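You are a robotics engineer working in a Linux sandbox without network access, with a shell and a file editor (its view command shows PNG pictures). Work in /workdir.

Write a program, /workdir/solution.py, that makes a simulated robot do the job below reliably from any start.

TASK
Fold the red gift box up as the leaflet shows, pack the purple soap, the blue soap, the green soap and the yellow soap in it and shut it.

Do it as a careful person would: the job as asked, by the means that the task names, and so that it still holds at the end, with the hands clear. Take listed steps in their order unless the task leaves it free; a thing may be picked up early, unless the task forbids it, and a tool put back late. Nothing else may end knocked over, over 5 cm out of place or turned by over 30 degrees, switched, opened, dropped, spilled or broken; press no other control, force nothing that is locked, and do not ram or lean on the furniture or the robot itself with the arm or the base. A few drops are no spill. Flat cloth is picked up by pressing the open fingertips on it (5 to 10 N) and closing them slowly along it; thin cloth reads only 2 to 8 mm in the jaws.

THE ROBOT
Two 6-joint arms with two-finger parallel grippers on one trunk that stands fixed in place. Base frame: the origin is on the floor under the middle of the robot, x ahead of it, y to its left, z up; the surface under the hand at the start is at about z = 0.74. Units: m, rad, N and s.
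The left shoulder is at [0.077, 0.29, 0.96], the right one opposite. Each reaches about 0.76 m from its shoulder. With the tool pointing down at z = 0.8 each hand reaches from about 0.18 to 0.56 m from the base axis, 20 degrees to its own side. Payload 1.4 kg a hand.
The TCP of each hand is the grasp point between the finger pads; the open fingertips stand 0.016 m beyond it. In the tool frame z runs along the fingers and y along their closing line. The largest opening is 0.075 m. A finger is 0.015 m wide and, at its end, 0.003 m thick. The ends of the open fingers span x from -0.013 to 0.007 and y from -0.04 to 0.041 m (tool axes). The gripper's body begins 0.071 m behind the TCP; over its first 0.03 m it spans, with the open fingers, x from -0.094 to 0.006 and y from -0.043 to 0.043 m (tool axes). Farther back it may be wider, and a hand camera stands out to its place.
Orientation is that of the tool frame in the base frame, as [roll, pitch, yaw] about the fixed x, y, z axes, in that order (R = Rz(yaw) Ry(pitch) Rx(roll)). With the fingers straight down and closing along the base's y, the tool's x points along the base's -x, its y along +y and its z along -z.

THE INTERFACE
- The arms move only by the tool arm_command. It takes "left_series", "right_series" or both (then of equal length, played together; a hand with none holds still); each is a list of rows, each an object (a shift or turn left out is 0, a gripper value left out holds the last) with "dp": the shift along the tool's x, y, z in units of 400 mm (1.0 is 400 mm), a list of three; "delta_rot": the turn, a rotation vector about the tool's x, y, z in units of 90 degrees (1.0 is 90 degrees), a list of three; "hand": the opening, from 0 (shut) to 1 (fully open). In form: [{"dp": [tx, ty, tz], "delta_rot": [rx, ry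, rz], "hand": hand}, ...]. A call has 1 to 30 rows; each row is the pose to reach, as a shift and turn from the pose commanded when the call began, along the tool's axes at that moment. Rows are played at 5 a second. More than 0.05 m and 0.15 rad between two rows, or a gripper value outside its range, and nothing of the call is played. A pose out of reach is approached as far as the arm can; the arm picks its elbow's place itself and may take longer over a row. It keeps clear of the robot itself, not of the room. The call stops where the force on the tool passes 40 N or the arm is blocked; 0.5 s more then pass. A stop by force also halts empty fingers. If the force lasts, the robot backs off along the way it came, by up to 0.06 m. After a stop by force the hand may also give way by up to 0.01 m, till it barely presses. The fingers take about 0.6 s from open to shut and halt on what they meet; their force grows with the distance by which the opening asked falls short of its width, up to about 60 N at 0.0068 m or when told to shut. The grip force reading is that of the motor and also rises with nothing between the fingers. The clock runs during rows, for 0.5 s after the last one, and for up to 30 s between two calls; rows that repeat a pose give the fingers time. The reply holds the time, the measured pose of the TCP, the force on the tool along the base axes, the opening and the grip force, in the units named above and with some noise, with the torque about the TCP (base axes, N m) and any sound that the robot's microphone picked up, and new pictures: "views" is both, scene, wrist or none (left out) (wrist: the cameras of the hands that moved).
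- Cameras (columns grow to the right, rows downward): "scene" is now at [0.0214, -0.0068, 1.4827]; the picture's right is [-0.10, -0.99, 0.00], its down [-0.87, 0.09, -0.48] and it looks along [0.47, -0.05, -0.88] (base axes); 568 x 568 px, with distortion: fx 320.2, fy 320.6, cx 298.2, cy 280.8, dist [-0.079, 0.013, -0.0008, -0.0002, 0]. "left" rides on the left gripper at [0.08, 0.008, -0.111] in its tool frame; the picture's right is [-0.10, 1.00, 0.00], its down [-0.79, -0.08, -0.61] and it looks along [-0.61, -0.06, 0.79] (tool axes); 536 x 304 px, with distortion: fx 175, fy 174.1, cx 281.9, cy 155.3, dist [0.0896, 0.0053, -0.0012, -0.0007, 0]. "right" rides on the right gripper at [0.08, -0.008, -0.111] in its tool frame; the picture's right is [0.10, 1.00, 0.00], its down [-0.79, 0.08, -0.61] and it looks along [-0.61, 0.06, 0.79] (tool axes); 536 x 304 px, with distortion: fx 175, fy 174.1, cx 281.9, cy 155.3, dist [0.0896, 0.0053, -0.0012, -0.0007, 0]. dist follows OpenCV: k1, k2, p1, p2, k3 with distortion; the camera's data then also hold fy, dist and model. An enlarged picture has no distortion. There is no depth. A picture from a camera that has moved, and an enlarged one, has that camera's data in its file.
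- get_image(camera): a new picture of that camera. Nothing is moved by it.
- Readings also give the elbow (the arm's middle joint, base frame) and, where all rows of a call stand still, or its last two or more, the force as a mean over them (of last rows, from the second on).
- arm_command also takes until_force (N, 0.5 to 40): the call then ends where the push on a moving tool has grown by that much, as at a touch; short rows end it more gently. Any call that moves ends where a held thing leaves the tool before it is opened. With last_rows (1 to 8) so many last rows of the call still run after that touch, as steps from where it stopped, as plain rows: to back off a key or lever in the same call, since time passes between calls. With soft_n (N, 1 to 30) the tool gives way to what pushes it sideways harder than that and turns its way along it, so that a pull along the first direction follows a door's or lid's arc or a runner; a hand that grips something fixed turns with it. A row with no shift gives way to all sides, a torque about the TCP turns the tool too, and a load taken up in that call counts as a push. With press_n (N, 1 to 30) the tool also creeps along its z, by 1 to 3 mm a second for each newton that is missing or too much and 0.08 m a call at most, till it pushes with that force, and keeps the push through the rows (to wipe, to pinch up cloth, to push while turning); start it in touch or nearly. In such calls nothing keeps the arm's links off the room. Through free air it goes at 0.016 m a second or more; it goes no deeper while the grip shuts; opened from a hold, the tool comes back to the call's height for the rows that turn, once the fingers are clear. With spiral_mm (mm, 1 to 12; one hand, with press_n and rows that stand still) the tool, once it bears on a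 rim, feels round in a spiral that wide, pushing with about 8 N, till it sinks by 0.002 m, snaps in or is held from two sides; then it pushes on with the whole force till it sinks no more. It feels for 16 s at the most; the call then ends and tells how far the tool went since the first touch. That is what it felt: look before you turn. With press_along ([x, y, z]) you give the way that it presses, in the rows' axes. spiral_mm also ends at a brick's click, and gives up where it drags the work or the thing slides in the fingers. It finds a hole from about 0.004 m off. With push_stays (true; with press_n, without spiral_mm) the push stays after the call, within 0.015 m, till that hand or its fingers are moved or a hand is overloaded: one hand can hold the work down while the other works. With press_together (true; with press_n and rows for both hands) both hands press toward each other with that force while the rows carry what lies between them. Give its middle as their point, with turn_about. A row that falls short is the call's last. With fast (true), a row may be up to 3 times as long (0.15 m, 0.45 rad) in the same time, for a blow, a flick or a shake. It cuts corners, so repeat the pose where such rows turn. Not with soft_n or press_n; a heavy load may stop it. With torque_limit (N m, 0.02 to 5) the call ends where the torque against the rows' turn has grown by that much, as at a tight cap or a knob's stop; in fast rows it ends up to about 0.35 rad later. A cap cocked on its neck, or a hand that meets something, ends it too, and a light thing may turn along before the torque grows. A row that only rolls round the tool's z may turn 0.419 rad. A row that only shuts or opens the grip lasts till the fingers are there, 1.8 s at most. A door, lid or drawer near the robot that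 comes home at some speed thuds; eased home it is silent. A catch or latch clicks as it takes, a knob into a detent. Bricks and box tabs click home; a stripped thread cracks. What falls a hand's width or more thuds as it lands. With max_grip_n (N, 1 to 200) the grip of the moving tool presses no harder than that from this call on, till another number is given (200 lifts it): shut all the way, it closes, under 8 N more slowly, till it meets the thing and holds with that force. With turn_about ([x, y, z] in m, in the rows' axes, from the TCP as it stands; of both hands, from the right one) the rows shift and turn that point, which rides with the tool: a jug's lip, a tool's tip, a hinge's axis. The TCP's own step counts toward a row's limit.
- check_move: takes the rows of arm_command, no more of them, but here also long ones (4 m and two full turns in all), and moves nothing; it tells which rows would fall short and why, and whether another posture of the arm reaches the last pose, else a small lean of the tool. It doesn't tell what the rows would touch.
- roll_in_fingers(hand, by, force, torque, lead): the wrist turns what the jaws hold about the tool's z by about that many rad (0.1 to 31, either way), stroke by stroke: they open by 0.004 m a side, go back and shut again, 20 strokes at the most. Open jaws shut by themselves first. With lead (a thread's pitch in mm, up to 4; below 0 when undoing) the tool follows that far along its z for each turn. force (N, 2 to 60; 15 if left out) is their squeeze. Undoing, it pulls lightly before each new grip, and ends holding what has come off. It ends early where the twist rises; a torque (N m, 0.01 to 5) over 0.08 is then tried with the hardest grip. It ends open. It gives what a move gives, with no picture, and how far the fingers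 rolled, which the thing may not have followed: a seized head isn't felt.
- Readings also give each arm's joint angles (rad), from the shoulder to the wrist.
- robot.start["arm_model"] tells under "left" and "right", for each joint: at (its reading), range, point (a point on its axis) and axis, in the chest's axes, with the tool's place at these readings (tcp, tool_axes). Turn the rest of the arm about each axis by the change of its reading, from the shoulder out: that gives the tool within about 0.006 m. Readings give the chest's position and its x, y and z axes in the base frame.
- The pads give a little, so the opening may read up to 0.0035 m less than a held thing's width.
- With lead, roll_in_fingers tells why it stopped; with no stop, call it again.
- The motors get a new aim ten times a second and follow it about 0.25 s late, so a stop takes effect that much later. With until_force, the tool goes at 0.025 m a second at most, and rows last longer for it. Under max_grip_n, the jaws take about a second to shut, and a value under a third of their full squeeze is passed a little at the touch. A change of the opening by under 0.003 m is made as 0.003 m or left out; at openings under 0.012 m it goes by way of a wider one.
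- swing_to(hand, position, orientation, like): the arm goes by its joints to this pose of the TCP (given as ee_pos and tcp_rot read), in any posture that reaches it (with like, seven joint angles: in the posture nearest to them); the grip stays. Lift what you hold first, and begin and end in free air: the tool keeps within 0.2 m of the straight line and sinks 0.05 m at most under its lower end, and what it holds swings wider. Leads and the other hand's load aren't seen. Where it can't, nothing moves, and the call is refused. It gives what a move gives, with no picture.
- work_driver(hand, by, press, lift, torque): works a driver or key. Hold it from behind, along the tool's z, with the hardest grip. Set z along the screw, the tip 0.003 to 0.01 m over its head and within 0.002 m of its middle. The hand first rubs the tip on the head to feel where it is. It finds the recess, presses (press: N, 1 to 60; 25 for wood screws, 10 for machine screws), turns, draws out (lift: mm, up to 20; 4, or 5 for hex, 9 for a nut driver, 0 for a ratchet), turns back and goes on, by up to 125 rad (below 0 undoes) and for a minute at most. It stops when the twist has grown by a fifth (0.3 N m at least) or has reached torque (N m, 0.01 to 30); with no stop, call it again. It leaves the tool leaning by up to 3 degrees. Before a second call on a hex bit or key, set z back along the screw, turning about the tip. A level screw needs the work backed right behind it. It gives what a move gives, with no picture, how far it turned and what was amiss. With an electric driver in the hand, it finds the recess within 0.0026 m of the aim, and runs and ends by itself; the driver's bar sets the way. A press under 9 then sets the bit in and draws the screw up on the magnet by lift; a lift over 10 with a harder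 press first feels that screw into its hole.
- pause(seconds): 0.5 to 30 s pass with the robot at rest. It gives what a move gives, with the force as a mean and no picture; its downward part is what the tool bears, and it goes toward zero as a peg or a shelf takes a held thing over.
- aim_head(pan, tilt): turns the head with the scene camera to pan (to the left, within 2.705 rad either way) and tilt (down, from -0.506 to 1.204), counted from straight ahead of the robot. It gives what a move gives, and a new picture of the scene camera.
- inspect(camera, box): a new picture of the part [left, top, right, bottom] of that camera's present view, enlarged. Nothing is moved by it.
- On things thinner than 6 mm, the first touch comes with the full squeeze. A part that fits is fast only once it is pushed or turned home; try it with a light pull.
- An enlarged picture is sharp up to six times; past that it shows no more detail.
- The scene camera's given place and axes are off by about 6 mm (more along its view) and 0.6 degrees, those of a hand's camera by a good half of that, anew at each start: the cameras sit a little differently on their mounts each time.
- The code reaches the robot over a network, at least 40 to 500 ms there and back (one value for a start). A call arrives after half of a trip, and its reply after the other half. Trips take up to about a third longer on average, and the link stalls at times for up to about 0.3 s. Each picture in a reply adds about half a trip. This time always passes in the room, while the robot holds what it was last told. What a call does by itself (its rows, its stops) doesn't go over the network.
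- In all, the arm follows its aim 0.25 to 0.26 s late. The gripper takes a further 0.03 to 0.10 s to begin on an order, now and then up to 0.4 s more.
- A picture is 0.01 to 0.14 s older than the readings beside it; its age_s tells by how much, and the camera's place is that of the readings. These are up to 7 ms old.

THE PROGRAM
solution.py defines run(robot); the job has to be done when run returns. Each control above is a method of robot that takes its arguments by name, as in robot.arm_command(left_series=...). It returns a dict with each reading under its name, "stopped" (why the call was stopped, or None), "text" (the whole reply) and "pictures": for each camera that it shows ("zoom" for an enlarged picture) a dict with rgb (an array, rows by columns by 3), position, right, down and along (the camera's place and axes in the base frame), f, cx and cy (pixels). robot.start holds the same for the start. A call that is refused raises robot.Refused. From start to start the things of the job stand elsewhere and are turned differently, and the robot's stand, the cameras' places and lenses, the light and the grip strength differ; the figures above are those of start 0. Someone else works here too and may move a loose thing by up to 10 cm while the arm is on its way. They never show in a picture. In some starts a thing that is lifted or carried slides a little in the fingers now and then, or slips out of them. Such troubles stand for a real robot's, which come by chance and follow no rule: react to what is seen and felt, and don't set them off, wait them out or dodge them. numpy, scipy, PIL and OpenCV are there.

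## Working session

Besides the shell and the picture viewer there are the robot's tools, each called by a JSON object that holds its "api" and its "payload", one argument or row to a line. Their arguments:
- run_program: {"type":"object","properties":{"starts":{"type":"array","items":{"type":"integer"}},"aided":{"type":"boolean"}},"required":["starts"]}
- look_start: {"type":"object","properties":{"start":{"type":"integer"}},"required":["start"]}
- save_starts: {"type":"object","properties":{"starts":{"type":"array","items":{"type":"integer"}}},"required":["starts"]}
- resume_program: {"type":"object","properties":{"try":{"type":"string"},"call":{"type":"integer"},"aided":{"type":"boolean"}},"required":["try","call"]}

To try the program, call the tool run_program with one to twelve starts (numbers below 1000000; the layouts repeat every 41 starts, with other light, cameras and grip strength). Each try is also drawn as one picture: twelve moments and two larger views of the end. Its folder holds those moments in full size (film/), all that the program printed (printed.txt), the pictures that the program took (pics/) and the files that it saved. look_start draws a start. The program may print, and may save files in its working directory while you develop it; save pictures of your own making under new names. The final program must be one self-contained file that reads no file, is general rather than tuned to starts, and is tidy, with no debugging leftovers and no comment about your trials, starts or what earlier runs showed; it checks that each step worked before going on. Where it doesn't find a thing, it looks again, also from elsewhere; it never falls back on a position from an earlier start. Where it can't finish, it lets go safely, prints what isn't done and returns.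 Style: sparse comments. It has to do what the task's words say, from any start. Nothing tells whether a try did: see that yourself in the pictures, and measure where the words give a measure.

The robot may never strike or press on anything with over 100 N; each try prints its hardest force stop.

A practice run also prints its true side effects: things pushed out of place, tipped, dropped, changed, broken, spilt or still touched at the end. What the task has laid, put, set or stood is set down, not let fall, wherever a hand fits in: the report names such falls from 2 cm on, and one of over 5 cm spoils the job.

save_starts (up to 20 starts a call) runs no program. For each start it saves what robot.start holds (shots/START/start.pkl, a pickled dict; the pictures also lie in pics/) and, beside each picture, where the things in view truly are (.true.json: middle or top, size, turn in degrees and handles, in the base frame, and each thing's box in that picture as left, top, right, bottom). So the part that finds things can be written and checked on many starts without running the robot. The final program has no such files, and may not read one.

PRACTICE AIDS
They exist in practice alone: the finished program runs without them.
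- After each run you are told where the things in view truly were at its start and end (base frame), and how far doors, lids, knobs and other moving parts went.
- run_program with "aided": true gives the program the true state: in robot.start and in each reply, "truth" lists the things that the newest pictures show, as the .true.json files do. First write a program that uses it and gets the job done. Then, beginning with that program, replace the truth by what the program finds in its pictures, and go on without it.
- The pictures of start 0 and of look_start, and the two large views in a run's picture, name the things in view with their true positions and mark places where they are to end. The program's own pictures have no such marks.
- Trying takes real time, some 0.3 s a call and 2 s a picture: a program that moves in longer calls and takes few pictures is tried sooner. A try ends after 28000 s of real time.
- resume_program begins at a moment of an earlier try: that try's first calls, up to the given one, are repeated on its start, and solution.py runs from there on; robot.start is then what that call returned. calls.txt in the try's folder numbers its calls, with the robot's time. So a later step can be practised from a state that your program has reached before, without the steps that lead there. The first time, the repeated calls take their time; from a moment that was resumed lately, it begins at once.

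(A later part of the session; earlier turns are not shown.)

```bash
cd /workdir; cat src/i_*.py src/k_*.py
```

```text
AMPLE, GOOD = 15, 5
BULK = np.r_[N_FINGERS - 4, N_FINGERS + np.array([1, 7, 9, 10]), N_HAND + np.array([0, 2, 4, 6])]


def loads_at(place, loads):
    return np.concatenate([loads[..., :3] @ place[:3, :3].T, loads[..., 3:] @ place[:3, :3].T], -1)


def in_reach(rig, hand, path, place, steps):
    """The ways of a path that the hand can reach: their numbers, merits, postures and postures to ask for."""
    arm = rig.arm[hand]
    poses = place @ path.poses[:, steps]
    q = arm.solve(poses)
    off_edge = np.where(poses[..., 2, 3] < TABLE + 0.012, rig.room.depth(poses[..., :3, 3]) / MM - 8, 99)
    merit = np.minimum(path.spare, np.minimum(leeway(arm.asked(q)), off_edge).min(1))
    ways = np.flatnonzero(merit > 0)
    q = q[ways]
    asked = q + give(hand, q, loads_at(place, path.loads[ways][:, steps]))
    strain = np.linalg.norm((arm.at(asked) - poses[ways])[..., :3, 3], axis=-1)
    return ways, np.minimum(merit[ways], np.minimum(leeway(arm.asked(asked)), (0.095 - strain) * 500).min(1)), q, asked


def in_the_clear(rig, hand, path, place, steps, most, soaps, moving=()):
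    """The best of those ways, rated also for what the arm might run into, with their spheres."""
    ways, merit, q, asked = in_reach(rig, hand, path, place, steps)
    wrist = links(hand, q)[0] @ np.r_[WRIST, 1]
    near = np.minimum(distances(wrist[..., :3], rig.room.fixtures + ROBOT_BLOCKS).min(1) / MM - 40, merit)
    best = np.argsort(-np.minimum(near, AMPLE) - 0.3 * path.liking[ways])[:most]
    best = best[near[best] > 0]
    ways, merit = ways[best], merit[best]
    true, asked = (spheres(hand, p[best], path.openings[steps]) for p in (q, asked))
    spare = np.minimum.reduce([rig.room.off_fixtures(true), off_itself(true), off_itself(asked) + 0.003])
    if soaps:
        spare = np.minimum(spare, 2 * off_things(true, soaps, False))
    for i, step in enumerate(steps):
        arm = true[:, i, N_HAND:] - place[:3, 3]
        blocks = [TOP] + path.boxes[step].blocks(moving)
        spare[:, i] = np.minimum(spare[:, i], (distances(arm @ place[:3, :3], blocks) - LINK_RADII - 0.008).min(-1))
    merit = np.minimum(merit, spare.min(1) / MM)
    return tuple(v[merit > 0] for v in (ways, merit, true, asked))


def box_fits(room, corners, place):
    """Millimetres between the box and the fixtures, or by which it is safely on the table."""
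    clear = distances(apply(place, corners), room.fixtures + ROBOT_BLOCKS[1:]).min() / MM
    return min(clear, room.depth(place[:3, 3]) / MM - 75)


def best_pair(liking, merit, arms, i, j, rounds):
    """Of the pairs of ways i and j, the best once the room between the arms is counted in."""
    (true_a, asked_a), (true_b, asked_b) = arms
    merit = np.minimum(merit, apart(asked_a[:, :, BULK][i], RADII[BULK], asked_b[:, :, BULK][j], RADII[BULK]).min(1) / MM - 11)
    order = np.argsort(-(merit + liking))
    order, best = order[merit[order] > 0], (-9, 0)
    for k in np.array_split(order[:20 * rounds], rounds):
        if not len(k) or merit[k[0]] + liking[k[0]] < best[0] + 1:
            break
        for P, Q, margin in ((true_a, true_b, 8), (asked_a, asked_b, 5)):
            merit[k] = np.minimum(merit[k], apart(P[i[k]], RADII, Q[j[k]], RADII).min(1) / MM - margin)
        best = max(best, max(zip(np.where(merit[k] > 0, merit[k] + liking[k], -9), k)))
    return best


def best_way(rig, job, place, soaps=(), thorough=False):
    """Score, working hand, and the numbers of its way and of the helper's."""
    best = (-9, None, 0, 0)
    limit = min(AMPLE, box_fits(rig.room, job.corners, place))
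    steps = np.union1d(spaced(len(job.work.boxes), 24), job.keys) if thorough else job.keys
    care = 3 if thorough else 1
    for hand in SIDE if limit > 0 else ():
        a, merit_a, *arm_a = in_the_clear(rig, hand, job.work, place, steps, 30 * care, soaps, job.moving)
        if not len(a) or (np.minimum(merit_a, limit) + job.work.liking[a]).max() < best[0]:
            continue
        b, merit_b, *arm_b = in_the_clear(rig, OTHER[hand], job.helper, place, steps, 80 * care, soaps)
        i, j = np.nonzero(np.abs(job.work.line[a, None] - job.helper.line[b]) < 0.025)
        liking = job.work.liking[a[i]] + job.helper.liking[b[j]]
        merit = np.minimum(np.minimum(merit_a[i], merit_b[j]), limit)
        keep = np.argsort(-(merit + liking))[:900 * care]
        i, j = i[keep], j[keep]
        score, k = best_pair(liking[keep], merit[keep], (arm_a, arm_b), i, j, 4 * care ** 2)
        if score > best[0]:
            best = (score, hand, a[i[k]], b[j[k]])
    return best


def places_around(room, box, turnable):
    """Places for the box on a grid over the table, and what it costs to get there."""
    start = apply(inv(room.edge), box.T[:3, 3])
    square = np.arctan2(-room.edge[1, 0], -room.edge[0, 0])
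    square += np.pi * (abs(wrap(box.yaw - square)) > np.pi / 2)
    yaws = square + np.arange(-45, 46, 11.25) * DEG if turnable else [box.yaw]
    depth, along, yaw = every(np.arange(0.095, 0.31, 0.025), start[1] + np.arange(-8, 9) * 0.045, yaws)
    places = pose(apply(room.edge, np.c_[depth, along, 0 * depth]) * [1, 1, 0], turn(yaw[:, None] * UP))
    cost = np.hypot(depth - start[0], along - start[1]) / 0.06 + np.abs(wrap(yaw - box.yaw)) / 0.5
    near = np.linalg.norm(places[:, :2, 3] - [0.25, 0], axis=1) < 0.48
    return places[near], cost[near]


def find_place(rig, jobs, box, soaps=(), allowed=None):
    """The place that suits the next job, and as many as can be of those after it."""
    places, cost = places_around(rig.room, box, can_turn(box))
    value = np.full(len(places), -99.0)
    for k in np.argsort(cost):
        if cost[k] > 10 + 3 * min(len(jobs) - 1, 3) - value.max():
            break
        if allowed and not allowed(places[k]):
            continue
        score = best_way(rig, jobs[0], places[k], soaps)[0]
        value[k] = min(score, 10) - cost[k] - 20 * (score < 0)
        for job in jobs[1:4] if score > 4 and value[k] + 9 > value.max() else ():
            if best_way(rig, job, places[k], soaps)[0] < GOOD + 1:
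                break
            value[k] += 3
    best = (-99, None)
    for k in np.argsort(-value)[:12]:
        if value[k] < max(best[0], -25):
            break
        quick, sure = (min(best_way(rig, jobs[0], places[k], soaps, thorough)[0], 10) for thorough in (False, True))
        if sure > 0 and value[k] + sure - quick > best[0]:
            best = (value[k] + sure - quick, places[k])
    return best[1]


def can_turn(box):
    return max(box.angles["side+"], box.angles["side-"]) > 55
class Stroke:
    """Plays one way of a path for each hand; the first hand leads. The readings tell how far its soft arm lags,
    and its force is adjusted to that."""

    def __init__(self, rig, place, *parts):
        self.rig, (self.hand, self.work, _) = rig, parts[0]
        self.helpers = [who for who, _, _ in parts[1:]]
        self.poses = {who: place @ path.poses[way] for who, path, way in parts}
        self.loads = {who: loads_at(place, path.loads[way]) for who, path, way in parts}
        self.openings = {who: path.openings for who, path, _ in parts}
        self.done, self.extra, self.grip = 1, np.zeros(3), 200

    def get_set(self):
        for who in self.helpers + [self.hand]:
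            if not self.rig.travel(who, self.poses[who][0], self.openings[who][0]):
                raise Stopped

    def miss(self):
        return (self.poses[self.hand][self.done - 1] - self.rig.where(self.hand))[:3, 3]

    def advance(self, end):
        pushing = self.loads[self.hand].any(1)
        lasting = np.cumprod(pushing[self.done:end])[:, None]
        rows = {}
        for who in self.poses:
            poses, loads, openings = (v[who][self.done:end] for v in (self.poses, self.loads, self.openings))
            extra = self.extra * lasting * (1 if who == self.hand else -LEVEL)
            rows[who] = list(zip(self.rig.loaded(who, poses, loads[:, :3] + extra, loads[:, 3:]), openings))
        self.grip = self.work.grips.get(self.done, self.grip)
        if not self.rig.play(rows, max_grip_n=self.grip):
            raise Stopped
        self.done, self.extra = end, self.extra * lasting[-1]
        for who in self.helpers:
            self.bear(who)

    def bear(self, hand):
        """Lifts or lowers a hand a little that doesn't bear down as hard as it should."""
        wanted = -self.loads[hand][self.done - 1, 2]
        excess = self.rig.reply[hand + "_force"][2] - wanted - 2
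        if wanted > 3:
            self.rig.trim[hand] += UP * (excess - np.clip(excess, -2, 2)) / 4500

    def steer(self, tolerance):
        end, axes = self.done, self.work.steered[self.done]
        push = self.loads[self.hand][end - 1, :3] * axes
        for attempt in range(4):
            miss = self.miss() * axes
            if push.any():
                self.extra += 0.8 * self.rig.force_for(self.hand, self.poses[self.hand][end - 1], miss)
                self.extra *= 12 / max(12, np.linalg.norm(self.extra))
            else:
                self.rig.trim[self.hand] = np.clip(self.rig.trim[self.hand] + 0.8 * miss, -0.015, 0.015)
            if attempt == 3 or (miss @ unit(push) if push.any() else 2 * np.linalg.norm(miss)) < tolerance:
                return
            self.done -= 1
            self.advance(end)

    def play(self):
        work = self.work
        while self.done < len(work.boxes):
            self.advance(min(stop for stop in (*work.marks, *work.steered, *work.grips, len(work.boxes)) if stop > self.done))
            mark = work.marks.get(self.done)
            if mark == "table":
                self.poses[self.hand] = shifted(self.poses[self.hand], -np.clip(self.miss()[2], -0.008, 0.008) * UP)
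            if mark == "press":
                self.bear(self.hand)
            if mark == "held" and np.linalg.norm(self.miss()[:2]) > 0.016:
                raise Stopped
            if self.done in work.steered:
                self.steer(0.002 if mark == "deepest" else 0.008)


def perform(rig, job, hand, way, helpers_way):
    """Plays a job with both hands, unless the box has moved by the time they are ready."""
    stroke = Stroke(rig, rig.box.place, (hand, job.work, way), (OTHER[hand], job.helper, helpers_way))
    try:
        stroke.get_set()
        if box_still_there(rig, hand):
            stroke.play()
            rig.box = rig.box.but(job.after)
    except Stopped:
        rig.back_off(hand, OTHER[hand])


def slide(rig, hand, start, shift, press):
    """Shut fingertips press on a flat thing and draw it along the table."""
    path, drag, end = Path(np.zeros(1)), 0.4 * press * unit(shift), shifted(start, shift)

    def row(T, height=0, force=(0, 0, 0), **more):
        path.add(shifted(T, height * UP)[None], 0, None, force, **more)

    row(start, 0.03)
    row(start, 0.012)
    row(start, 0.005, steer=EVERY_WAY)
    row(start, 0, -0.4 * press * UP, mark="press", times=2)
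    row(start, 0, -press * UP, mark="press")
    for i, T in enumerate(between(start, end, 0.012)):
        row(T, 0, drag - press * UP, mark="press" if i % 4 == 3 else None)
    row(end, 0, drag - press * UP, mark="deepest", steer=LEVEL)
    row(end, 0, -press * UP)
    for height in (0, 0.015, 0.04):
        row(end, height)
    stroke = Stroke(rig, np.eye(4), (hand, path.stack(), 0))
    try:
        stroke.get_set()
        stroke.play()
    except Stopped:
        rig.back_off(hand)
    rig.stand_aside(hand)


def resting(points, R):
    """Poses in which the lowest corner of the shut fingertips just touches these points."""
    return pose(points + UP * (np.abs(R[:, 2, :2]) @ [0.007, 0.003])[:, None], R)


def drag_blank(rig, goal):
    shift = goal[:3, 3] - rig.box.place[:3, 3]
    spots = rig.rng.uniform(-1, 1, (800, 1)) * 0.04 * unit(shift) + rig.box.point(0, 0, 3)
    poses = resting(spots, leaning(rig.rng, len(spots), 45))
    options = []
    for hand in SIDE:
        merit = np.minimum(*(rig.merit(hand, shifted(poses, d), 0, touching=True) for d in (0 * shift, shift)))
        value = np.minimum(merit, 12) - lean_of(poses) / 8
        options.append((value.max(), hand, np.argmax(value)))
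    _, hand, k = max(options)
    slide(rig, hand, poses[k], shift, 11)
    rig.box = rig.box.but(T=goal @ HOME)


def ways_between(start, goal):
    """Ways for the box to slide: straight, or with the turn made earlier or later."""
    d = gap(start, goal)
    n = int(max(np.linalg.norm(d[:3]) / 0.02, abs(d[5]) / 0.07)) + 4
    t = np.linspace(0, 1, n)
    return [pose(start[:3, 3] + np.outer(shift, d[:3]), turn(np.outer(spin, d[3:])) @ start[:3, :3])
            for shift, spin in ((t, t), (t, t ** 3), (t ** 3, t), (t ** 0.4, t ** 4), (t ** 4, t ** 0.4))]


def way_for_box(room, box, goal, soaps):
    """The clearest of those ways and its clearance."""
    rim = rim_of(box.but(T=HOME))
    blocks = room.fixtures + ROBOT_BLOCKS[1:] + list(soaps)
    ways = ways_between(box.place, goal)
    spare = [min(0.015, distances(np.array([apply(T, rim) for T in way[1:]]), blocks).min()) for way in ways]
    return ways[np.argmax(spare)], max(spare)


def wall_grips(box):
    """Ways to take the box at HOME by an upright wall."""
    grips, likings = [], []
    flip, tilt, along = every((1, -1), TILTS, (-0.04, 0, 0.04))
    for name in ("side+", "side-", "front") if box.angles["inner"] > 70 else ("side+", "side-"):
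        if 55 < box.angles[name] < 110:
            F = box.but(T=HOME).frames[name]
            R = frame(-F[:3, 0], flip[:, None] * F[:3, 1]) @ turn(tilt[:, None] * DEG * EY)
            height = 0.027 + 0.007 * np.abs(np.sin(tilt * DEG))
            grips.append(pose(apply(F, np.c_[height, along, 0 * along + 0.0034 * (name == "front")]), R))
            likings.append(-np.abs(tilt) / 15 - np.abs(along) * 20)
    return np.concatenate(grips), np.concatenate(likings)


def tow_box(rig, goal):
    """Takes the box by a wall and slides it as far toward the goal as one hand can."""
    way = way_for_box(rig.room, rig.box, goal, rig.room.soap_blocks())[0]
    grips, liking = wall_grips(rig.box)
    options = []
    for hand in SIDE:
        merit = rig.merit(hand, shifted(way[0] @ grips, 0.04 * UP), 0.03)
        for n, place in enumerate(way):
            box = rig.box.but(T=place @ HOME)
            merit = np.minimum(merit, rig.merit(hand, place @ grips, 0.025, box, touching=True) + 3)
            value = np.where(merit > 2, np.minimum(merit, 10) + liking + 40 * n / len(way), -99)
            options.append((value.max(), hand, np.argmax(value), n))
    value, hand, k, n = max(options)
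    if value < -90 or n < 1:
        raise Failed("no hand can move the box")
    first, last = way[0] @ grips[k], way[n] @ grips[k]
    rig.travel(hand, shifted(first, 0.04 * UP), 0.025)
    if box_still_there(rig, hand):
        rows = [shifted(first, 0.02 * UP), first, first] + [(first, 0)] * 3 + list(way[1:n + 1] @ grips[k])
        rows += [last] * 2 + [(last, 0.022)] * 3 + [shifted(last, 0.02 * UP), shifted(last, 0.045 * UP)]
        if not rig.play({hand: rows}):
            rig.back_off(hand)
        rig.box = rig.box.but(T=way[n] @ HOME)
    rig.stand_aside(hand)


def move_box(rig, goal):
    for attempt in range(4):
        (tow_box if can_turn(rig.box) else drag_blank)(rig, goal)
        see_box(rig)
        d = gap(rig.box.place, goal)
        if np.linalg.norm(d[:2]) < 0.012 and (abs(d[5]) < 4 * DEG or not can_turn(rig.box)):
            return


def nominal_jobs():
    box, jobs = Box(HOME), {}
    for make, names in STAGES:
        for name in names:
            jobs[name] = make(box, name, np.random.default_rng(0))
            box = box.but(jobs[name].after)
    return jobs


def plan_places(rig, jobs):
    """Goes through all jobs in thought, as if the soaps were not there. Gives each job's place
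    and the points that the box and the fingers will pass."""
    box, places, passed, names = rig.box, {}, [], list(jobs)
    while names:
        pair = [name for name in names[:2] if name[:-1] == names[0][:-1]]
        ways = {name: best_way(rig, jobs[name], box.place, thorough=True) for name in pair}
        name = next((name for name in pair if ways[name][0] >= GOOD), None)
        if name is None:
            name = names[0]
            place = find_place(rig, [jobs[name] for name in names], box)
            if place is None:
                raise Failed(f"there is no place on the table where the {name} can be folded")
            passed += [apply(T, rim_of(box.but(T=HOME))) for T in way_for_box(rig.room, box, place, ())[0]]
            box = box.but(T=place @ HOME)
            ways[name] = best_way(rig, jobs[name], place, thorough=True)
        job, (_, _, way, helpers_way) = jobs[name], ways[name]
        for path, k in ((job.work, way), (job.helper, helpers_way)):
            P = hand_spheres(box.place @ path.poses[k], path.openings).reshape(-1, 3)
            passed.append(P[P[:, 2] < TABLE + 0.04])
        passed.append(rim_of(box))
        places[name], box = box.place, box.but(job.after)
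        names.remove(name)
    passed = np.concatenate(passed)
    return places, passed[passed[:, 2] < TABLE + 0.04]
```

```bash
cd /workdir; cat src/l_*.py; cat dev/harness.py dev/stub.py mk.py dev/v1.py dev/obs.py dev/fake.py dev/dry.py dev/S.py
```

```text
SPOTS = [(x, y) for y in (42, -25) for x in (-37, 37)]
OPEN_FOR_SOAP, SHUT_ON_SOAP, OFF_SOAP = 0.07, 0.03, 0.055


def soap_grips():
    """Poses of a hand in a soap's axes; the jaws close across its width."""
    flip, tilt, along = every((0, 180), range(-49, 50, 7), (-0.013, 0, 0.013))
    R = turn(flip[:, None] * DEG * UP) @ turn(tilt[:, None] * DEG * EY) @ np.diag([-1.0, 1, -1])
    height = -0.005 + 0.007 * np.abs(np.sin(tilt * DEG))
    return pose(np.c_[along, 0 * along, height], R), -np.abs(tilt) / 14 - np.abs(along) * 100


def stances(T, rolls, pitches=(0,)):
    """A soap at T, also tipped a little with one edge still down."""
    roll, pitch = every(rolls, pitches) * DEG
    R = turn(roll[:, None] * EX) @ turn(pitch[:, None] * EY)
    return T @ pose(UP * (np.abs(R[:, 2]) @ SOAP / 2 - SOAP[2] / 2)[:, None], R), -(np.abs(roll) + np.abs(pitch)) * 12


def soap_points(T):
    return apply(T, every((-0.5, -0.17, 0.17, 0.5), (-0.5, 0, 0.5), (-0.5,)).T * SOAP)


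def carry_way(rig, name, hand, first, last, grip):
    """The hand's poses from above the soap to above its goal, as low as is clear; or None."""
    arm = rig.arm[hand]
    ends = arm.solve(np.array([first, last]))
    poses = arm.at(np.linspace(*ends, int(np.abs(ends[1] - ends[0]).max() / 0.1 + np.linalg.norm(gap(first, last)[:3]) / 0.025) + 3))
    under = np.array([soap_points(T) for T in poses @ inv(grip)])
    poses, under = shifted(poses, UP * (TABLE - under[..., 2].min(1))[:, None]), under - UP * (under[..., 2].min(1) - TABLE)[:, None, None]
    blocks = rig.box.blocks() + rig.room.soap_blocks([name]) + rig.room.fixtures
    heights = np.full(len(poses), np.inf)
    for height in (0.085, 0.064, 0.036, 0.015):
        clear = distances(under + height * UP, blocks).min(1) > 0.012 + 0.013 * (under[..., 2].min(1) + height < TABLE + 0.03)
        clear &= rig.merit(hand, shifted(poses, height * UP), SOAP[1], without=[name]) > 1
        heights[clear] = height
    if np.isinf(heights).any():
        return None
    heights = np.max([np.pad(heights, 2, "edge")[i:i + len(heights)] for i in range(5)], 0)
    return shifted(poses, heights[:, None] * UP)


def plan_carry(rig, name, goals, likings):
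    """The best way to take a soap to one of these poses: the hand, its poses on the way and the goal."""
    grips, liking = soap_grips()
    starts, start_liking = stances(rig.room.soaps[name], (0, -11, 11))
    options = []
    for hand in SIDE:
        merit = rig.merit(hand, starts[:, None] @ grips, OPEN_FOR_SOAP, without=[name], touching=True)
        value = np.where(merit > 0, np.minimum(merit, 8) + start_liking[:, None] + liking, -99)
        for g in np.argsort(-value.max(0))[:max(12, 3000 // len(goals))]:
            s = np.argmax(value[:, g])
            if value[s, g] < -90:
                break
            merit = rig.merit(hand, goals @ grips[g], OFF_SOAP, without=[name], touching=True)
            total = np.where(merit > 0, np.minimum(merit, 8) + likings + value[s, g], -99)
            options += [(total[k], hand, g, s, k) for k in np.argsort(-total)[:2] if total[k] > -90]
    for _, hand, g, s, k in sorted(options, reverse=True)[:25]:
        first, last = starts[s] @ grips[g], goals[k] @ grips[g]
        way = carry_way(rig, name, hand, first, last, grips[g])
        if way is not None:
            return hand, first, way, last, goals[k]
    return None


def level(T, height):
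    return pose(np.r_[T[:2, 3], height + SOAP[2] / 2], frame(UP, T[:3, 0]))


def carry(rig, name, hand, first, way, last, goal):
    def holding():
        return SOAP[1] - 0.007 < rig.width(hand) < SOAP[1] + 0.008

    rig.travel(hand, shifted(first, 0.05 * UP), OPEN_FOR_SOAP)
    if soap_still_there(rig, name, hand):
        down = between(shifted(first, 0.05 * UP), first, 0.015) + [first] + [(first, SHUT_ON_SOAP)] * 4
        across = between(first, way[0], 0.015) + list(way[1:])
        lower = between(way[-1], shifted(last, 0.001 * UP), 0.012) + [last]
        if all(rig.play({hand: rows}) and holding() for rows in (down, across, lower)):
            rig.play({hand: [(last, OFF_SOAP)] * 4 + between(last, shifted(last, 0.07 * UP), 0.02)})
            rig.room.soaps[name] = level(goal, TABLE + 2 * HALF_CARD * in_tray(rig.box, goal))
        else:
            if holding():
                rig.move(hand, shifted(rig.where(hand), -0.08 * UP), step=0.008, until_force=12)
            rig.back_off(hand)
    rig.stand_aside(hand)
    see_soaps(rig)


def in_tray(box, T):
    return np.abs(apply(inv(box.T), T[:3, 3])[:2]).max() < 0.085


def packed(box, T):
    """Whether a soap lies flat in the tray and leaves room for the wings and the flap."""
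    P = apply(inv(box.T), soap_points(T)) / MM
    return np.abs(P[:, 0]).max() < 78.5 and P[:, 1].min() > -64 and P[:, 1].max() < 83 and P[:, 2].max() < 8


def table_spots(rig, name, passed):
    """Poses on the table that are clear of the other soaps and of these points."""
    room = rig.room
    middle = apply(inv(room.edge), [0.4, 0, 0])[1]
    depth, along, yaw = every(np.arange(0.045, 0.42, 0.025), middle + np.arange(-0.7, 0.7, 0.025), np.arange(0, 180, 30) * DEG)
    P = apply(room.edge, np.c_[depth, along, 0 * depth + SOAP[2] / 2])
    reach = np.min([np.hypot(P[:, 0] - 0.06, P[:, 1] - y) for y in (-0.3, 0.3)], 0)
    near = (reach < 0.66) & (P[:, 0] > 0.26) & (distances(P, room.fixtures) > 0.08) & (room.depth(P) > 0.044)
    spots = pose(P[near], turn(yaw[near, None] * UP))
    P = np.array([soap_points(T) for T in spots])
    clear = cKDTree(passed[:, :2]).query(P[..., :2], distance_upper_bound=0.1)[0].min(1) > 0.022
    clear &= distances(P, room.soap_blocks([name])).min(1) > 0.028
    return spots[clear], reach[near][clear]


def set_down_elsewhere(rig, name, passed, toward):
    """Takes a soap to a free spot that is easy to reach and near the given point."""
    spots, reach = table_spots(rig, name, passed)
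    liking = -np.maximum(reach - 0.48, 0) * 40 - np.linalg.norm(spots[:, :2, 3] - toward[:2], axis=1) * 15
    best = np.argsort(-liking)[:120]
    goals = np.concatenate([spots[best], spots[best] @ pose(R=turn(np.pi * UP))])
    plan = plan_carry(rig, name, goals, np.tile(liking[best], 2)) if len(best) else None
    if plan:
        carry(rig, name, *plan)
    return bool(plan)


def draw_nearer(rig, name):
    """Draws a soap that no hand can take hold of toward the robot."""
    T, room = rig.room.soaps[name], rig.room
    R = leaning(rig.rng, 4000, 68)
    poses = resting(T[:3, 3] + UP * SOAP[2] / 2 + np.zeros((len(R), 3)), R)
    blocks = rig.box.blocks() + room.soap_blocks([name]) + room.fixtures
    options = []
    for hand in SIDE:
        merit = rig.merit(hand, poses, 0, touching=True)
        ways = np.argsort(-merit)[:60]
        shoulder = unit([0.06 - T[0, 3], 0.3 * SIDE[hand] - T[1, 3], 0])
        for angle, length in every(np.arange(-60, 61, 15) * DEG, (0.03, 0.06, 0.09, 0.12)).T:
            shift = length * turn(angle * UP) @ shoulder
            P = soap_points(T) + UP * 0.003 + np.linspace(0.3, 1, 6)[:, None, None] * shift
            if distances(P, blocks).min() > 0.012 and room.depth(T[:3, 3] + shift) > 0.05:
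                both = np.minimum(merit[ways], rig.merit(hand, shifted(poses[ways], shift), 0, touching=True))
                if both.max() > 0:
                    options.append((min(both.max(), 8) + shift @ shoulder * 100, hand, ways[np.argmax(both)], tuple(shift)))
    if not options:
        return False
    _, hand, k, shift = max(options)
    slide(rig, hand, poses[k], np.array(shift), 7)
    room.soaps[name] = shifted(T, shift)
    see_soaps(rig)
    return True


def clear_the_table(rig, passed, toward):
    """Moves the soaps that lie where the box or the fingers will pass."""
    for _ in range(16):
        tree = cKDTree(passed[:, :2])
        names = [name for name, T in rig.room.soaps.items() if tree.query(soap_points(T)[:, :2])[0].min() < 0.012]
        names.sort(key=lambda name: rig.room.soaps[name][0, 3])
        if not (any(set_down_elsewhere(rig, name, passed, toward) for name in names)
                or any(draw_nearer(rig, name) for name in names)):
            return


def free_spots(rig, name):
    """Poses in the tray that are clear of the other soaps, with how much they are liked."""
    box, goals, likings = rig.box, [], []
    for (x, y), flip in itertools.product(SPOTS, (0, np.pi)):
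        T = pose(box.point(x, y, 3) + UP * SOAP[2] / 2, box.T[:3, :3] @ turn(flip * UP))
        if distances(soap_points(T) + 0.005 * UP, rig.room.soap_blocks([name])).min() > 0.002:
            poses, liking = stances(T, (0, -12, 12), (0, -9, 9, -18, 18))
            goals.append(poses)
            likings.append(liking)
    return (np.concatenate(goals), np.concatenate(likings)) if goals else None


def pack_one(rig, name):
    spots = free_spots(rig, name)
    plan = spots and plan_carry(rig, name, *spots)
    if plan:
        carry(rig, name, *plan)
    return bool(plan)


def pack(rig):
    for _ in range(24):
        see_box(rig)
        names = [name for name, T in rig.room.soaps.items() if not packed(rig.box, T)]
        if not names:
            return
        names.sort(key=lambda name: np.linalg.norm(rig.room.soaps[name][:2, 3] - rig.box.T[:2, 3]))
        rim = rim_of(rig.box)
        around = np.r_[rim[rim[:, 2] < TABLE + 0.06], apply(rig.box.T, every(*[np.arange(-0.1, 0.11, 0.02)] * 2, (0,)).T)]
        if not (any(pack_one(rig, name) for name in names)
                or any(set_down_elsewhere(rig, name, around, rig.box.T[:3, 3]) for name in names)
                or any(draw_nearer(rig, name) for name in names)):
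            break
    raise Failed("the soaps are not all in the box")


import pickle,base64,time,traceback
np.set_printoptions(precision=3,suppress=True,linewidth=200)
NAMES={'right side':'side+','left side':'side-','right front ear':'front ear+','left front ear':'front ear-','right back ear':'back ear+','left back ear':'back ear-','front wall':'front','wall top':'rim','inner wall':'inner','back wall':'back','lid':'lid','right lid wing':'wing+','left lid wing':'wing-','lid flap':'flap'}
short=lambda n:n.replace('front ear','fe').replace('back ear','be')
LOGF=open('log.txt','w'); OBS=[]; BRIEF=[]; T_START=time.time()
def log(*a): print(*a,file=LOGF,flush=True)
def brief(s): BRIEF.append(s); log('##',s)
G=globals()
def hook(name,owner=None):
    def deco(f):
        old=getattr(owner,name) if owner else G.get(name)
        g=lambda *a,**k:f(old,*a,**k)
        if owner: setattr(owner,name,g)
        else: G[name]=g
    return deco
Rig.n=0; Rig.watch=None; Rig.truth=None
@hook('call',Rig)
def _(old,s,name,**k):
    r=old(s,name,**k); s.n+=1
    more=[l for l in r['text'].split('\n') if not l.startswith(('left_','right_','chest','head pan','clock')) and 'joints allow' not in l and not l.startswith('stops so far')]
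    if more and name=='arm_command':
        log('  !',s.n,' | '.join(more)[:260]); t=' '.join(more)
        BRIEF.append('!%d:'%s.n+('slip' if 'held thing' in t else 'reach' if 'out of reach' in t else 'stop' if r['stopped'] else t.replace('heard: ','')[:14]))
    if 'truth' in r and r.get('pictures'): s.truth=r['truth']
    return r
def true_box(s,prior):
    T={t['name'][13:] or 'box':t for t in s.truth if t['name'].startswith('red')}; A={NAMES[k]:v['now'] for k,v in T.items() if k in NAMES}; P=prior.T
    if 'box' in T: c=T['box']['centre']; P=lying(c[0],c[1],T['box']['yaw']*DEG)
    B=prior.but(A,P)
    if 'back' not in A and 'lid' in T:
        c=T['lid']['centre']; l=B.angles['lid']*DEG; y=apply(inv(P),c)[1]-0.0865
        B=B.but({'back':(np.arctan2(c[2]-0.7415,y)-np.arctan2(0.0816*np.sin(l),0.048+0.0816*np.cos(l)))/DEG})
    return B,set(A),T.get('box',{}).get('tilt',0)
def true_soaps(s): return [pose(t['centre'],turn([0,0,t['yaw']*DEG])) for t in s.truth if t['name']=='soap']
def fmt(B,names): return ','.join('%.0f'%B.angles[n] for n in names)
def keep(s,tag,pic,**more):
    OBS.append(dict(tag=tag,n=s.n,pic={**{k:v for k,v in pic.items() if k!='rgb'},'png':cv2.imencode('.png',pic['rgb'][:,:,::-1])[1].tobytes()},truth=s.truth,balls=s.balls(),
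        prior=s.box and (s.box.T,s.box.angles),soaps=dict(s.room.soaps),reply={k:v for k,v in s.reply.items() if k not in('pictures','truth')},arm={h:(s.arm[h].errors,s.arm[h].mount) for h in SIDE},**more))
def zoom_on(s,P):
    c=s.robot.start['pictures']['scene'] if not hasattr(s,'scene') else s.scene; v=View(c,camera_pose(c),np.ones(3)); u=v.project(P); lo,hi=u.min(0)-14,u.max(0)+14; half=max((hi-lo).max()/2,48); m=np.clip((lo+hi)/2,half,v.size-half)
    return s.call('inspect',camera='scene',box=[int(x) for x in(*(m-half),*(m+half))])['pictures']['zoom']
def state(s): return pickle.dumps({**{k:v for k,v in s.__dict__.items() if k not in('robot','reply','arm','room','box','truth','watch','job')},'arm':{h:s.arm[h].__dict__ for h in SIDE},'room':s.room.__dict__,'box':(s.box.T,s.box.angles)})
def checkpoint(s,tag):
    open(f'ck{s.n}.pkl','wb').write(state(s)); log('CK',s.n,tag,'t=%.0f clock=%.0f'%(time.time()-T_START,s.reply['clock'])); pickle.dump(OBS,open('obs.pkl','wb'))
def restore(s):
    d=pickle.loads(base64.b64decode(STATE))
    for h in SIDE: s.arm[h].__dict__.update(d['arm'][h])
    s.room.__dict__.update(d.pop('room')); s.box=Box(*d.pop('box')); d.pop('arm'); s.__dict__.update(d)
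    if s.room.ends is None: y=apply(inv(s.room.edge),s.room.fixtures[0][0][:3,3])[1]; s.room.ends=(y-0.55,y+0.52)
def where_in(s,h):
    B=s.box.T; W=inv(B)@s.where(h); return (W[:3,3]*1000+[0,0,1.5])
RAW=[]
@hook('advance',Stroke)
def _(old,k,end):
    s=k.rig; job=s.job; W=k.work; R=s.box.T[:3,:3].T; i=lambda v:' '.join('%d'%round(x) for x in v)
    for e in [*range(k.done+CHUNK,end,CHUNK),end]:
        old(k,e); miss=k.miss(); j=e-1; mark=W.marks.get(e,''); t=''; B=None
        if k.helpers and (WATCH==2 and mark not in('table','press') and k.loads[k.hand][j].any() or WATCH and (mark in('held','deepest','rolled','latch','ajar') or W.grips.get(e)==200) or WATCH==3):
            s.truth=None; picture_of(s,'scene'); tr=s.truth or []; B,seen,tilt=true_box(s,s.box) if tr else (s.box,set(),0)
            if not set(job.moving)<=seen: picture_of(s,k.hand); s.truth=tr+[x for x in s.truth or [] if x['name'] not in {y['name'] for y in tr}]; B,seen,tilt=true_box(s,s.box)
            t='true %s d %s%s'%(','.join('%.0f'%B.angles[n] if n in seen else '?' for n in job.moving+[n for n in ALSO if n not in job.moving]),(R@(B.T-s.box.T)[:3,3]*1000).round()[:2],' tilt %s'%tilt if tilt else '')
        log('    ',s.n,j,mark,fmt(W.boxes[j],job.moving) if k.helpers else '',t,'w%.0f e[%s] L[%s] x[%s] F[%s] t%.0f'%(s.width(k.hand)*1e3,i(-R@miss*1000),i(R@k.loads[k.hand][j,:3]),i(R@k.extra),i(R@s.reply[k.hand+'_force']),s.trim[k.hand][2]*1e3),
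            *['| e[%s] F[%s] t%.0f'%(i(R@(s.where(o)-k.poses[o][j])[:3,3]*1000),i(R@s.reply[o+'_force']),s.trim[o][2]*1e3) for o in k.helpers])
Rig.job=None
@hook('perform')
def _(old,s,job,h,a,b):
    checkpoint(s,'before '+job.moving[0]); z=job.work.poses[a,len(job.work.boxes)//3]; p=job.helper.poses[b,9]
    log('  job',job.moving[0],h,'z',z[:3,2].round(2),'x',z[:3,0].round(1),'p',(z[:2,3]*1e3).round(),'| pin',(p[:2,3]*1e3).round(),p[:3,2].round(2),'from',fmt(s.box,job.moving))
    BRIEF.append(short(job.moving[-1] if len(job.moving)==1 else {3:job.moving[0],5:'roll'}[len(job.moving)] if 'lid' not in job.after or job.after['lid']<60 else 'lid')+h[0].upper())
    s.job=job; old(s,job,h,a,b); s.job=None
def edge_xy(s,T): return '%.0f,%.0f,%.0f'%(*(apply(inv(s.room.edge),T[:3,3])[:2]*1e3),wrap(np.arctan2(T[1,0],T[0,0])-np.arctan2(s.room.edge[1,0],s.room.edge[0,0])-np.pi)/DEG)
for _name in('tow_box','drag_blank'):
    @hook(_name)
    def _(old,s,goal,_name=_name): checkpoint(s,_name); log('  ',_name,edge_xy(s,s.box.T),'->',edge_xy(s,goal)); BRIEF.append(_name[:3]); old(s,goal)
@hook('carry')
def _(old,s,n,h,f,w,l,g):
    checkpoint(s,'carry'); log('  carry',n,h,edge_xy(s,s.room.soaps[n]),'->',edge_xy(s,g),'leans %.0f %.0f tip %.0f'%(lean_of(f),lean_of(l),np.arccos(min(1,g[2,2]))/DEG)); old(s,n,h,f,w,l,g)
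    d=gap(g,s.room.soaps[n]); brief('%s%s(%.0f)'%('PK' if in_tray(s.box,g) else 'pk',h[0].upper(),np.linalg.norm(d[:2])*1e3)); log('     off',(g[:3,:3].T@d[:3]*1e3).round(),'%.0f'%(wrap(d[5],np.pi)/DEG))
@hook('draw_nearer')
def _(old,s,n):
    T=s.room.soaps[n]; r=old(s,n)
    if r: brief('draw(%.0f)'%(np.linalg.norm(gap(T,s.room.soaps[n])[:2])*1e3))
    return r
@hook('plan_places')
def _(old,s,jobs):
    if not hasattr(s,'plan'): s.plan=old(s,jobs)
    log('plan',[(short(n),edge_xy(s,P@HOME)) for n,P in s.plan[0].items()]); return s.plan
def run(robot):
    if STATE:
        for h in(*SIDE,'scene'): robot.start.setdefault('pictures',{}).setdefault(h,dict(position=[0,0,0],right=[1,0,0],down=[0,1,0],along=[0,0,1]))
    s=Rig(robot)
    if STATE: restore(s); G['survey']=G['calibrate']=lambda s:None
    try: MAIN(s); brief('DONE')
    except (Failed,robot.Refused) as e: brief('FAILED %s'%e); log(traceback.format_exc())
    except Exception: brief('ERROR '+traceback.format_exc()[-700:])
    pickle.dump(OBS,open('obs.pkl','wb'))
    if LOOK_AWAY:
        try: s.robot.aim_head(pan=2.6,tilt=-0.4)
        except Exception: pass
    print(' '.join(BRIEF),'| n=%d clock=%.0f t=%.0f'%(s.n,s.reply['clock'],time.time()-T_START))
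CHUNK=99; LOOK_AWAY=False; WATCH=1; ALSO=[]; MAIN=lambda s:do_the_job(s)
def survey(s):
    st=s.robot.start; s.truth=st['truth']; s.box=true_box(s,Box(HOME))[0]; s.white={c:View(p,None).white for c,p in st['pictures'].items()}; s.scene=st['pictures']['scene']
    T,edge,y,hi=min(LAYS,key=lambda l:np.abs(l[0]-s.box.T).sum()); s.room.edge=edge; s.room.ends=(hi-1.22,hi-0.005)
    s.room.fixtures=[(edge@pose([0.343,y,0],turn([0,34*DEG,0]))@pose([0.1,0,0.165]),np.array([0.1,0.21,0.165])),(edge@pose([0.63,0,0]),np.array([0.1,2,2]))]
    keep(s,'start',s.scene); s.room.soaps=dict(enumerate(true_soaps(s))); s.stand_aside(); keep(s,'survey',picture_of(s,'scene')); s.room.soaps=dict(enumerate(true_soaps(s)))
    keep(s,'blank',zoom_on(s,s.box.corners())); keep(s,'soaps',zoom_on(s,np.concatenate([soap_points(T) for T in s.room.soaps.values()]))); log('soaps',len(s.room.soaps))
def see_box(s,names=()):
    pic=zoom_on(s,s.box.corners()); keep(s,'box',pic,names=list(names)); B,seen,tilt=true_box(s,s.box); d=gap(s.box.T,B.T); s.box=B
    log('  box',s.n,edge_xy(s,B.T),'moved',(B.T[:3,:3].T@d[:3]*1e3).round()[:2],'%.1f'%(d[5]/DEG),'tilt',tilt,' '.join('%s %.0f%s'%(short(n),B.angles[n],'?'*(n not in seen)) for n in CREASES if abs(B.angles[n])>0.6))
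    if names: BRIEF[-1]+='='+fmt(B,names[:3])
def see_soaps(s):
    picture_of(s,'scene'); now=true_soaps(s); free=dict(s.room.soaps)
    while now and free:
        _,n,k=min((np.linalg.norm(T[:2,3]-U[:2,3]),n,k) for n,T in free.items() for k,U in enumerate(now)); s.room.soaps[n]=now.pop(k); del free[n]
    keep(s,'soaps',zoom_on(s,np.concatenate([soap_points(T) for T in s.room.soaps.values()])))
def box_still_there(s,h):
    keep(s,'ready',picture_of(s,h),hand=h); B=true_box(s,s.box)[0]; d=gap(s.box.T,B.T)
    if np.linalg.norm(d[:2])>0.004: brief('boxmoved%.0f'%(np.linalg.norm(d[:2])*1e3)); return False
    return True
def soap_still_there(s,n,h):
    keep(s,'hover',picture_of(s,h),hand=h,name=n); d=min([np.linalg.norm(T[:2,3]-s.room.soaps[n][:2,3]) for T in true_soaps(s)]+[1])
    if d>0.004: brief('soapmoved%.0f'%(d*1e3))
    return d<=0.004
@hook('calibrate')
def _(old,s):
    old(s)
    for h,a in s.arm.items(): log('cal',h,len(a.views),(a.errors[:6]/DEG).round(1),(a.errors[6:9]*1e3).round(1),(a.errors[12:]*1e3).round(1),'res',[round(1e3*np.linalg.norm((a.camera(r)@inv(a.mount)-v@inv(a.mount))[:3,3]),1) for r,v in a.views])
    brief('cal%d/%d'%tuple(len(a.views) for a in s.arm.values()))
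# mk.py [aided] [EXTRA.py] [RUN:CALL]   -> solution.py with the dev harness
import sys,glob,base64,pickle,py_compile,numpy as np
A=sys.argv[1:]; src=''.join(open(f).read().rstrip()+'\n\n\n' for f in sorted(glob.glob('/workdir/src/[a-w]_*.py')))
if A==['final']: out=src.rstrip()+'\n'
else:
    ck=[a for a in A if ':' in a]; st=None
    if ck: run,n=ck[0].split(':'); st=base64.b64encode(open(glob.glob(f'/workdir/runs/{run}*/ck{n}.pkl')[0],'rb').read()).decode()
    out=src+f'STATE={st!r}\n'+open('/workdir/dev/harness.py').read()
    if 'aided' in A:
        L=pickle.load(open('/workdir/dev/lay.pkl','rb')); L=[(l['T'].tolist(),l['edge'].tolist(),float((np.linalg.inv(l['edge'])@l['leaflet'])[1,3]),float(l['ends'][1])) for l in L.values()]
        out+=f'LAYS=[(np.array(a),np.array(b),c,d) for a,b,c,d in {L!r}]\n'+open('/workdir/dev/stub.py').read()
    for a in A:
        if a.endswith('.py'): out+=open(a).read()
open('/workdir/solution.py','w').write(out); py_compile.compile('/workdir/solution.py',doraise=True); print(len(out.split('\n')),'lines')
exec(open('/workdir/dev/obs.py').read()); import time
def overlay(v,d):
    im=np.clip(v.rgb/np.percentile(v.rgb,98),0,1)**0.8*255*(0.5+0.5*v.free[...,None]); im[cv2.morphologyEx(np.uint8(d>127),cv2.MORPH_GRADIENT,np.ones((2,2)))>0]=(0,255,255); return im
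if __name__=='__main__':
  ims=[]
  for run in('073_start26','073_start0'):
    O=obs(run); w=white_of(O[0]['pic']); o=[o for o in O if o['tag']=='box'][-1]; v=View(o['pic'],camera_pose(o['pic']),w,o['balls']); B=Box(*o['prior']).but(o['A'],o['T'])
    t=time.time()
    for i in range(20): d=drawn(v,B.but())
    print((time.time()-t)/20,len(RIM_PANEL)); t=time.time(); X=fit_box(red_in(v),B,dict.fromkeys(CREASES,5),(8,4,2,2)); print(time.time()-t,gap(B.T,X.T)*1e3,{short(n):(round(X.angles[n]),o['A'].get(n)) for n in CREASES})
    d=drawn(v,X); print(red_in(v).misfit([d])); ims+=[np.repeat(v.red[...,None]*255,3,2),overlay(v,d)]
  sheet(ims,2,700)
exec(open('/workdir/dev/lay.py').read().split("if __name__")[0])
NAMES={'right side':'side+','left side':'side-','right front ear':'front ear+','left front ear':'front ear-','right back ear':'back ear+','left back ear':'back ear-','front wall':'front','wall top':'rim','inner wall':'inner','back wall':'back','lid':'lid','right lid wing':'wing+','left lid wing':'wing-','lid flap':'flap'}
short=lambda n:n.replace('front ear','fe').replace('back ear','be')
def obs(run):
    O=pickle.load(open(glob.glob(f'/workdir/runs/{run}/obs.pkl')[0],'rb'))
    for o in O:
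        o['pic']['rgb']=cv2.imdecode(np.frombuffer(o['pic']['png'],np.uint8),1)[:,:,::-1].copy()
        T={t['name'][13:] or 'box':t for t in o['truth'] or [] if t['name'].startswith('red')}; o['A']={NAMES[k]:v['now'] for k,v in T.items() if k in NAMES}
        o['T']=lying(*T['box']['centre'][:2],T['box']['yaw']*DEG) if 'box' in T else None
    return O
def sheet(ims,cols,w,path='/workdir/pics/m.png'):
    ims=[cv2.resize(np.uint8(im),(w,int(im.shape[0]*w/im.shape[1])),interpolation=cv2.INTER_AREA) for im in ims]; h=max(i.shape[0] for i in ims); ims=[np.pad(i,((0,h-i.shape[0]),(0,0),(0,0))) for i in ims]
    ims+=[0*ims[0]]*(-len(ims)%cols); cv2.imwrite(path,np.vstack([np.hstack(ims[i:i+cols]) for i in range(0,len(ims),cols)])[:,:,::-1])
exec(open('/workdir/dev/lay.py').read().split("if __name__")[0])
class FakeRobot:
    def __init__(s,n): s.start=start(n)
def fixtures(edge,y):
    return [(edge@pose([0.343,y,0],turn([0,34*DEG,0]))@pose([0.1,0,0.165]),np.array([0.1,0.21,0.165])),(edge@pose([0.63,0,0]),np.array([0.1,2,2]))]
def fake(n):
    L=LAY[n%41]; r=Rig(FakeRobot(n)); r.room.edge=L['edge']; r.room.fixtures=fixtures(L['edge'],apply(inv(L['edge']),L['leaflet'][:3,3])[1]); r.box=Box(L['T'])
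    r.room.ends=(L['ends'][1]-1.22,L['ends'][1]-0.005); r.room.soaps=dict(enumerate(L['soaps'])); return r
def all_jobs(rng):
    B=Box(HOME); J=[]
    for make,names in STAGES:
        for n in names: j=make(B,n,rng); B=B.but(j.after); J.append((n,j))
    return J
def explain(r,j,place,b):
    sc,h,a,c=b
    if h is None: print('none'); return
    S={}
    for tag,hand,path,w in(('W',h,j.work,a),('H',OTHER[h],j.helper,c)):
        T=place@path.poses[w]; q=r.arm[hand].solve(T); qa=q+give(hand,q,loads_at(place,path.loads[w])); P,Q=spheres(hand,q,path.openings),spheres(hand,qa,path.openings); S[tag]=P,Q
        k=len(T)//3; z=path.poses[w,k,:3,2]
        print('  ',tag,hand[0],'lik %.1f spare %.0f lee %.0f/%.0f fix %.0f self %.0f/%.0f'%(path.liking[w],path.spare[w],leeway(q).min(),leeway(qa).min(),r.room.off_fixtures(P).min()*1e3,off_itself(P).min()*1e3,off_itself(Q).min()*1e3),'z',z.round(2),'x',path.poses[w,k,:3,0].round(1),'p',(path.poses[w,k,:2,3]*1e3).round(),'q',qa[np.argmin(leeway(qa))].round(2))
    print('   score %.1f fit %.0f arms %.0f/%.0f'%(sc,box_fits(r.room,j.corners,place),*[apart(S['W'][i],RADII,S['H'][i],RADII).min()*1e3-8 for i in(0,1)]))
def at(r,d,al,y):
    E=r.room.edge; c=apply(inv(E),r.box.T[:3,3]); p=apply(E,[d,c[1]+al,0]); return Box(lying(p[0],p[1],np.arctan2(E[1,0],E[0,0])+np.pi+y*DEG)).place
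# kinematic dry run of the whole program: python dev/dry.py STARTS...
exec(open('/workdir/dev/fake.py').read())
import time,traceback
short=lambda n:n.replace('front ear','fe').replace('back ear','be')
class Bot:
    class Refused(Exception): pass
    def __init__(s,n): s.start=start(n); s.r={k:v for k,v in s.start.items() if k!='pictures'}; s.rows=0; s.calls=0
    def arm_command(s,**k):
        r=dict(s.r,stopped=None,text='',heard='click click' if k.get('max_grip_n')==9 else ''); s.calls+=1
        for h in SIDE:
            S=k.get(h+'_series')
            if not S: continue
            assert 1<=len(S)<=30
            T0=pose(r[h+'_ee_pos'],Rotation.from_euler('xyz',r[h+'_tcp_rot']).as_matrix()); last=T0
            for row in S:
                T=T0@pose(np.array(row['dp'])*0.4,turn(np.array(row['delta_rot'])*np.pi/2)); d=gap(last,T); last=T
                assert np.linalg.norm(d[:3])<=0.05 and np.linalg.norm(d[3:])<=0.15,d
                if leeway(joints(h,T@TIP))<-4: OUT.append('REACH!')
            r[h+'_ee_pos']=T[:3,3]; r[h+'_tcp_rot']=Rotation.from_matrix(T[:3,:3]).as_euler('xyz'); w=S[-1]['hand']*JAWS; r[h+'_opening']=0.044 if abs(w-SHUT_ON_SOAP)<1e-6 and CARRY else w
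        s.rows+=len(k.get('left_series') or k['right_series']); s.r=r; return r
CARRY=False; OUT=[]
def survey(rig):
    f=fake(N); rig.room=f.room; rig.box=f.box; rig.stand_aside()
def calibrate(rig): pass
def see_box(rig,names=()): pass
def see_soaps(rig): pass
def box_still_there(rig,hand): return True
def soap_still_there(rig,name,hand): return True
def edge_xy(rig,p): return '%.0f,%.0f'%tuple((apply(inv(rig.room.edge),p)[:2]-[0,apply(inv(rig.room.edge),LAY[N%41]['T'][:3,3])[1]])*1e3)
def wrap_(name,f):
    old=globals()[name]
    def g(*a,**k):
        global CARRY
        OUT.append(f(*a,**k)); CARRY=name=='carry'; return old(*a,**k)
    globals()[name]=g
wrap_('perform',lambda rig,job,h,a,b:short(list(job.after)[0])+h[0].upper())
wrap_('tow_box',lambda rig,g:'tow[%s]'%edge_xy(rig,g[:3,3])); wrap_('drag_blank',lambda rig,g:'drag[%s]'%edge_xy(rig,g[:3,3]))
wrap_('carry',lambda rig,n,h,f,w,l,g:'%s%d%s(%s;%.0f/%.0f/%.0f)'%('PACK' if in_tray(rig.box,g) else 'park',n,h[0].upper(),'' if in_tray(rig.box,g) else edge_xy(rig,g[:3,3]),lean_of(f),lean_of(l),np.arccos(min(1,g[2,2]))/DEG))
wrap_('draw_nearer',lambda rig,n:'draw%d'%n)
Stroke.miss=lambda k:np.zeros(3); Stroke.bear=lambda k,h:0; Rig.where=lambda s,h:s.aim(h)
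JOBS=nominal_jobs(); nominal_jobs=lambda:JOBS
_mk={}
for _n,_f in list(MAKERS.items()): MAKERS[_n]=lambda box,name,rng:JOBS[name]
if __name__=='__main__':
  for N in map(int,sys.argv[1:]):
    OUT.clear(); t=time.time(); b=Bot(N); rig=Rig(b)
    try: do_the_job(rig); OUT.append('OK')
    except Failed as e: OUT.append('FAILED '+str(e))
    print(N,' '.join(OUT),'| rows %d calls %d %.0fs'%(b.rows,b.calls,time.time()-t),flush=True)
    pickle.dump((rig.room,rig.box.T,rig.box.angles),open(f'/tmp/dry{N}.pkl','wb'))
import glob,json,pickle,os,sys
for _f in sorted(glob.glob('/workdir/src/[a-w]_*.py')): exec(compile(open(_f).read(),_f,'exec'))
np.set_printoptions(precision=3,suppress=True,linewidth=200)
def load(p):
    c=json.load(open(p+'.json')); c={k:(np.array(v) if isinstance(v,list) else v) for k,v in c.items()}
    c['rgb']=cv2.imread(p+'.png')[:,:,::-1].copy(); return c
def start(s): return pickle.load(open(f'/workdir/shots/{s}/start.pkl','rb'))
def truth(s): return json.load(open(f'/workdir/shots/{s}/pics/000_scene.true.json'))['things']
```

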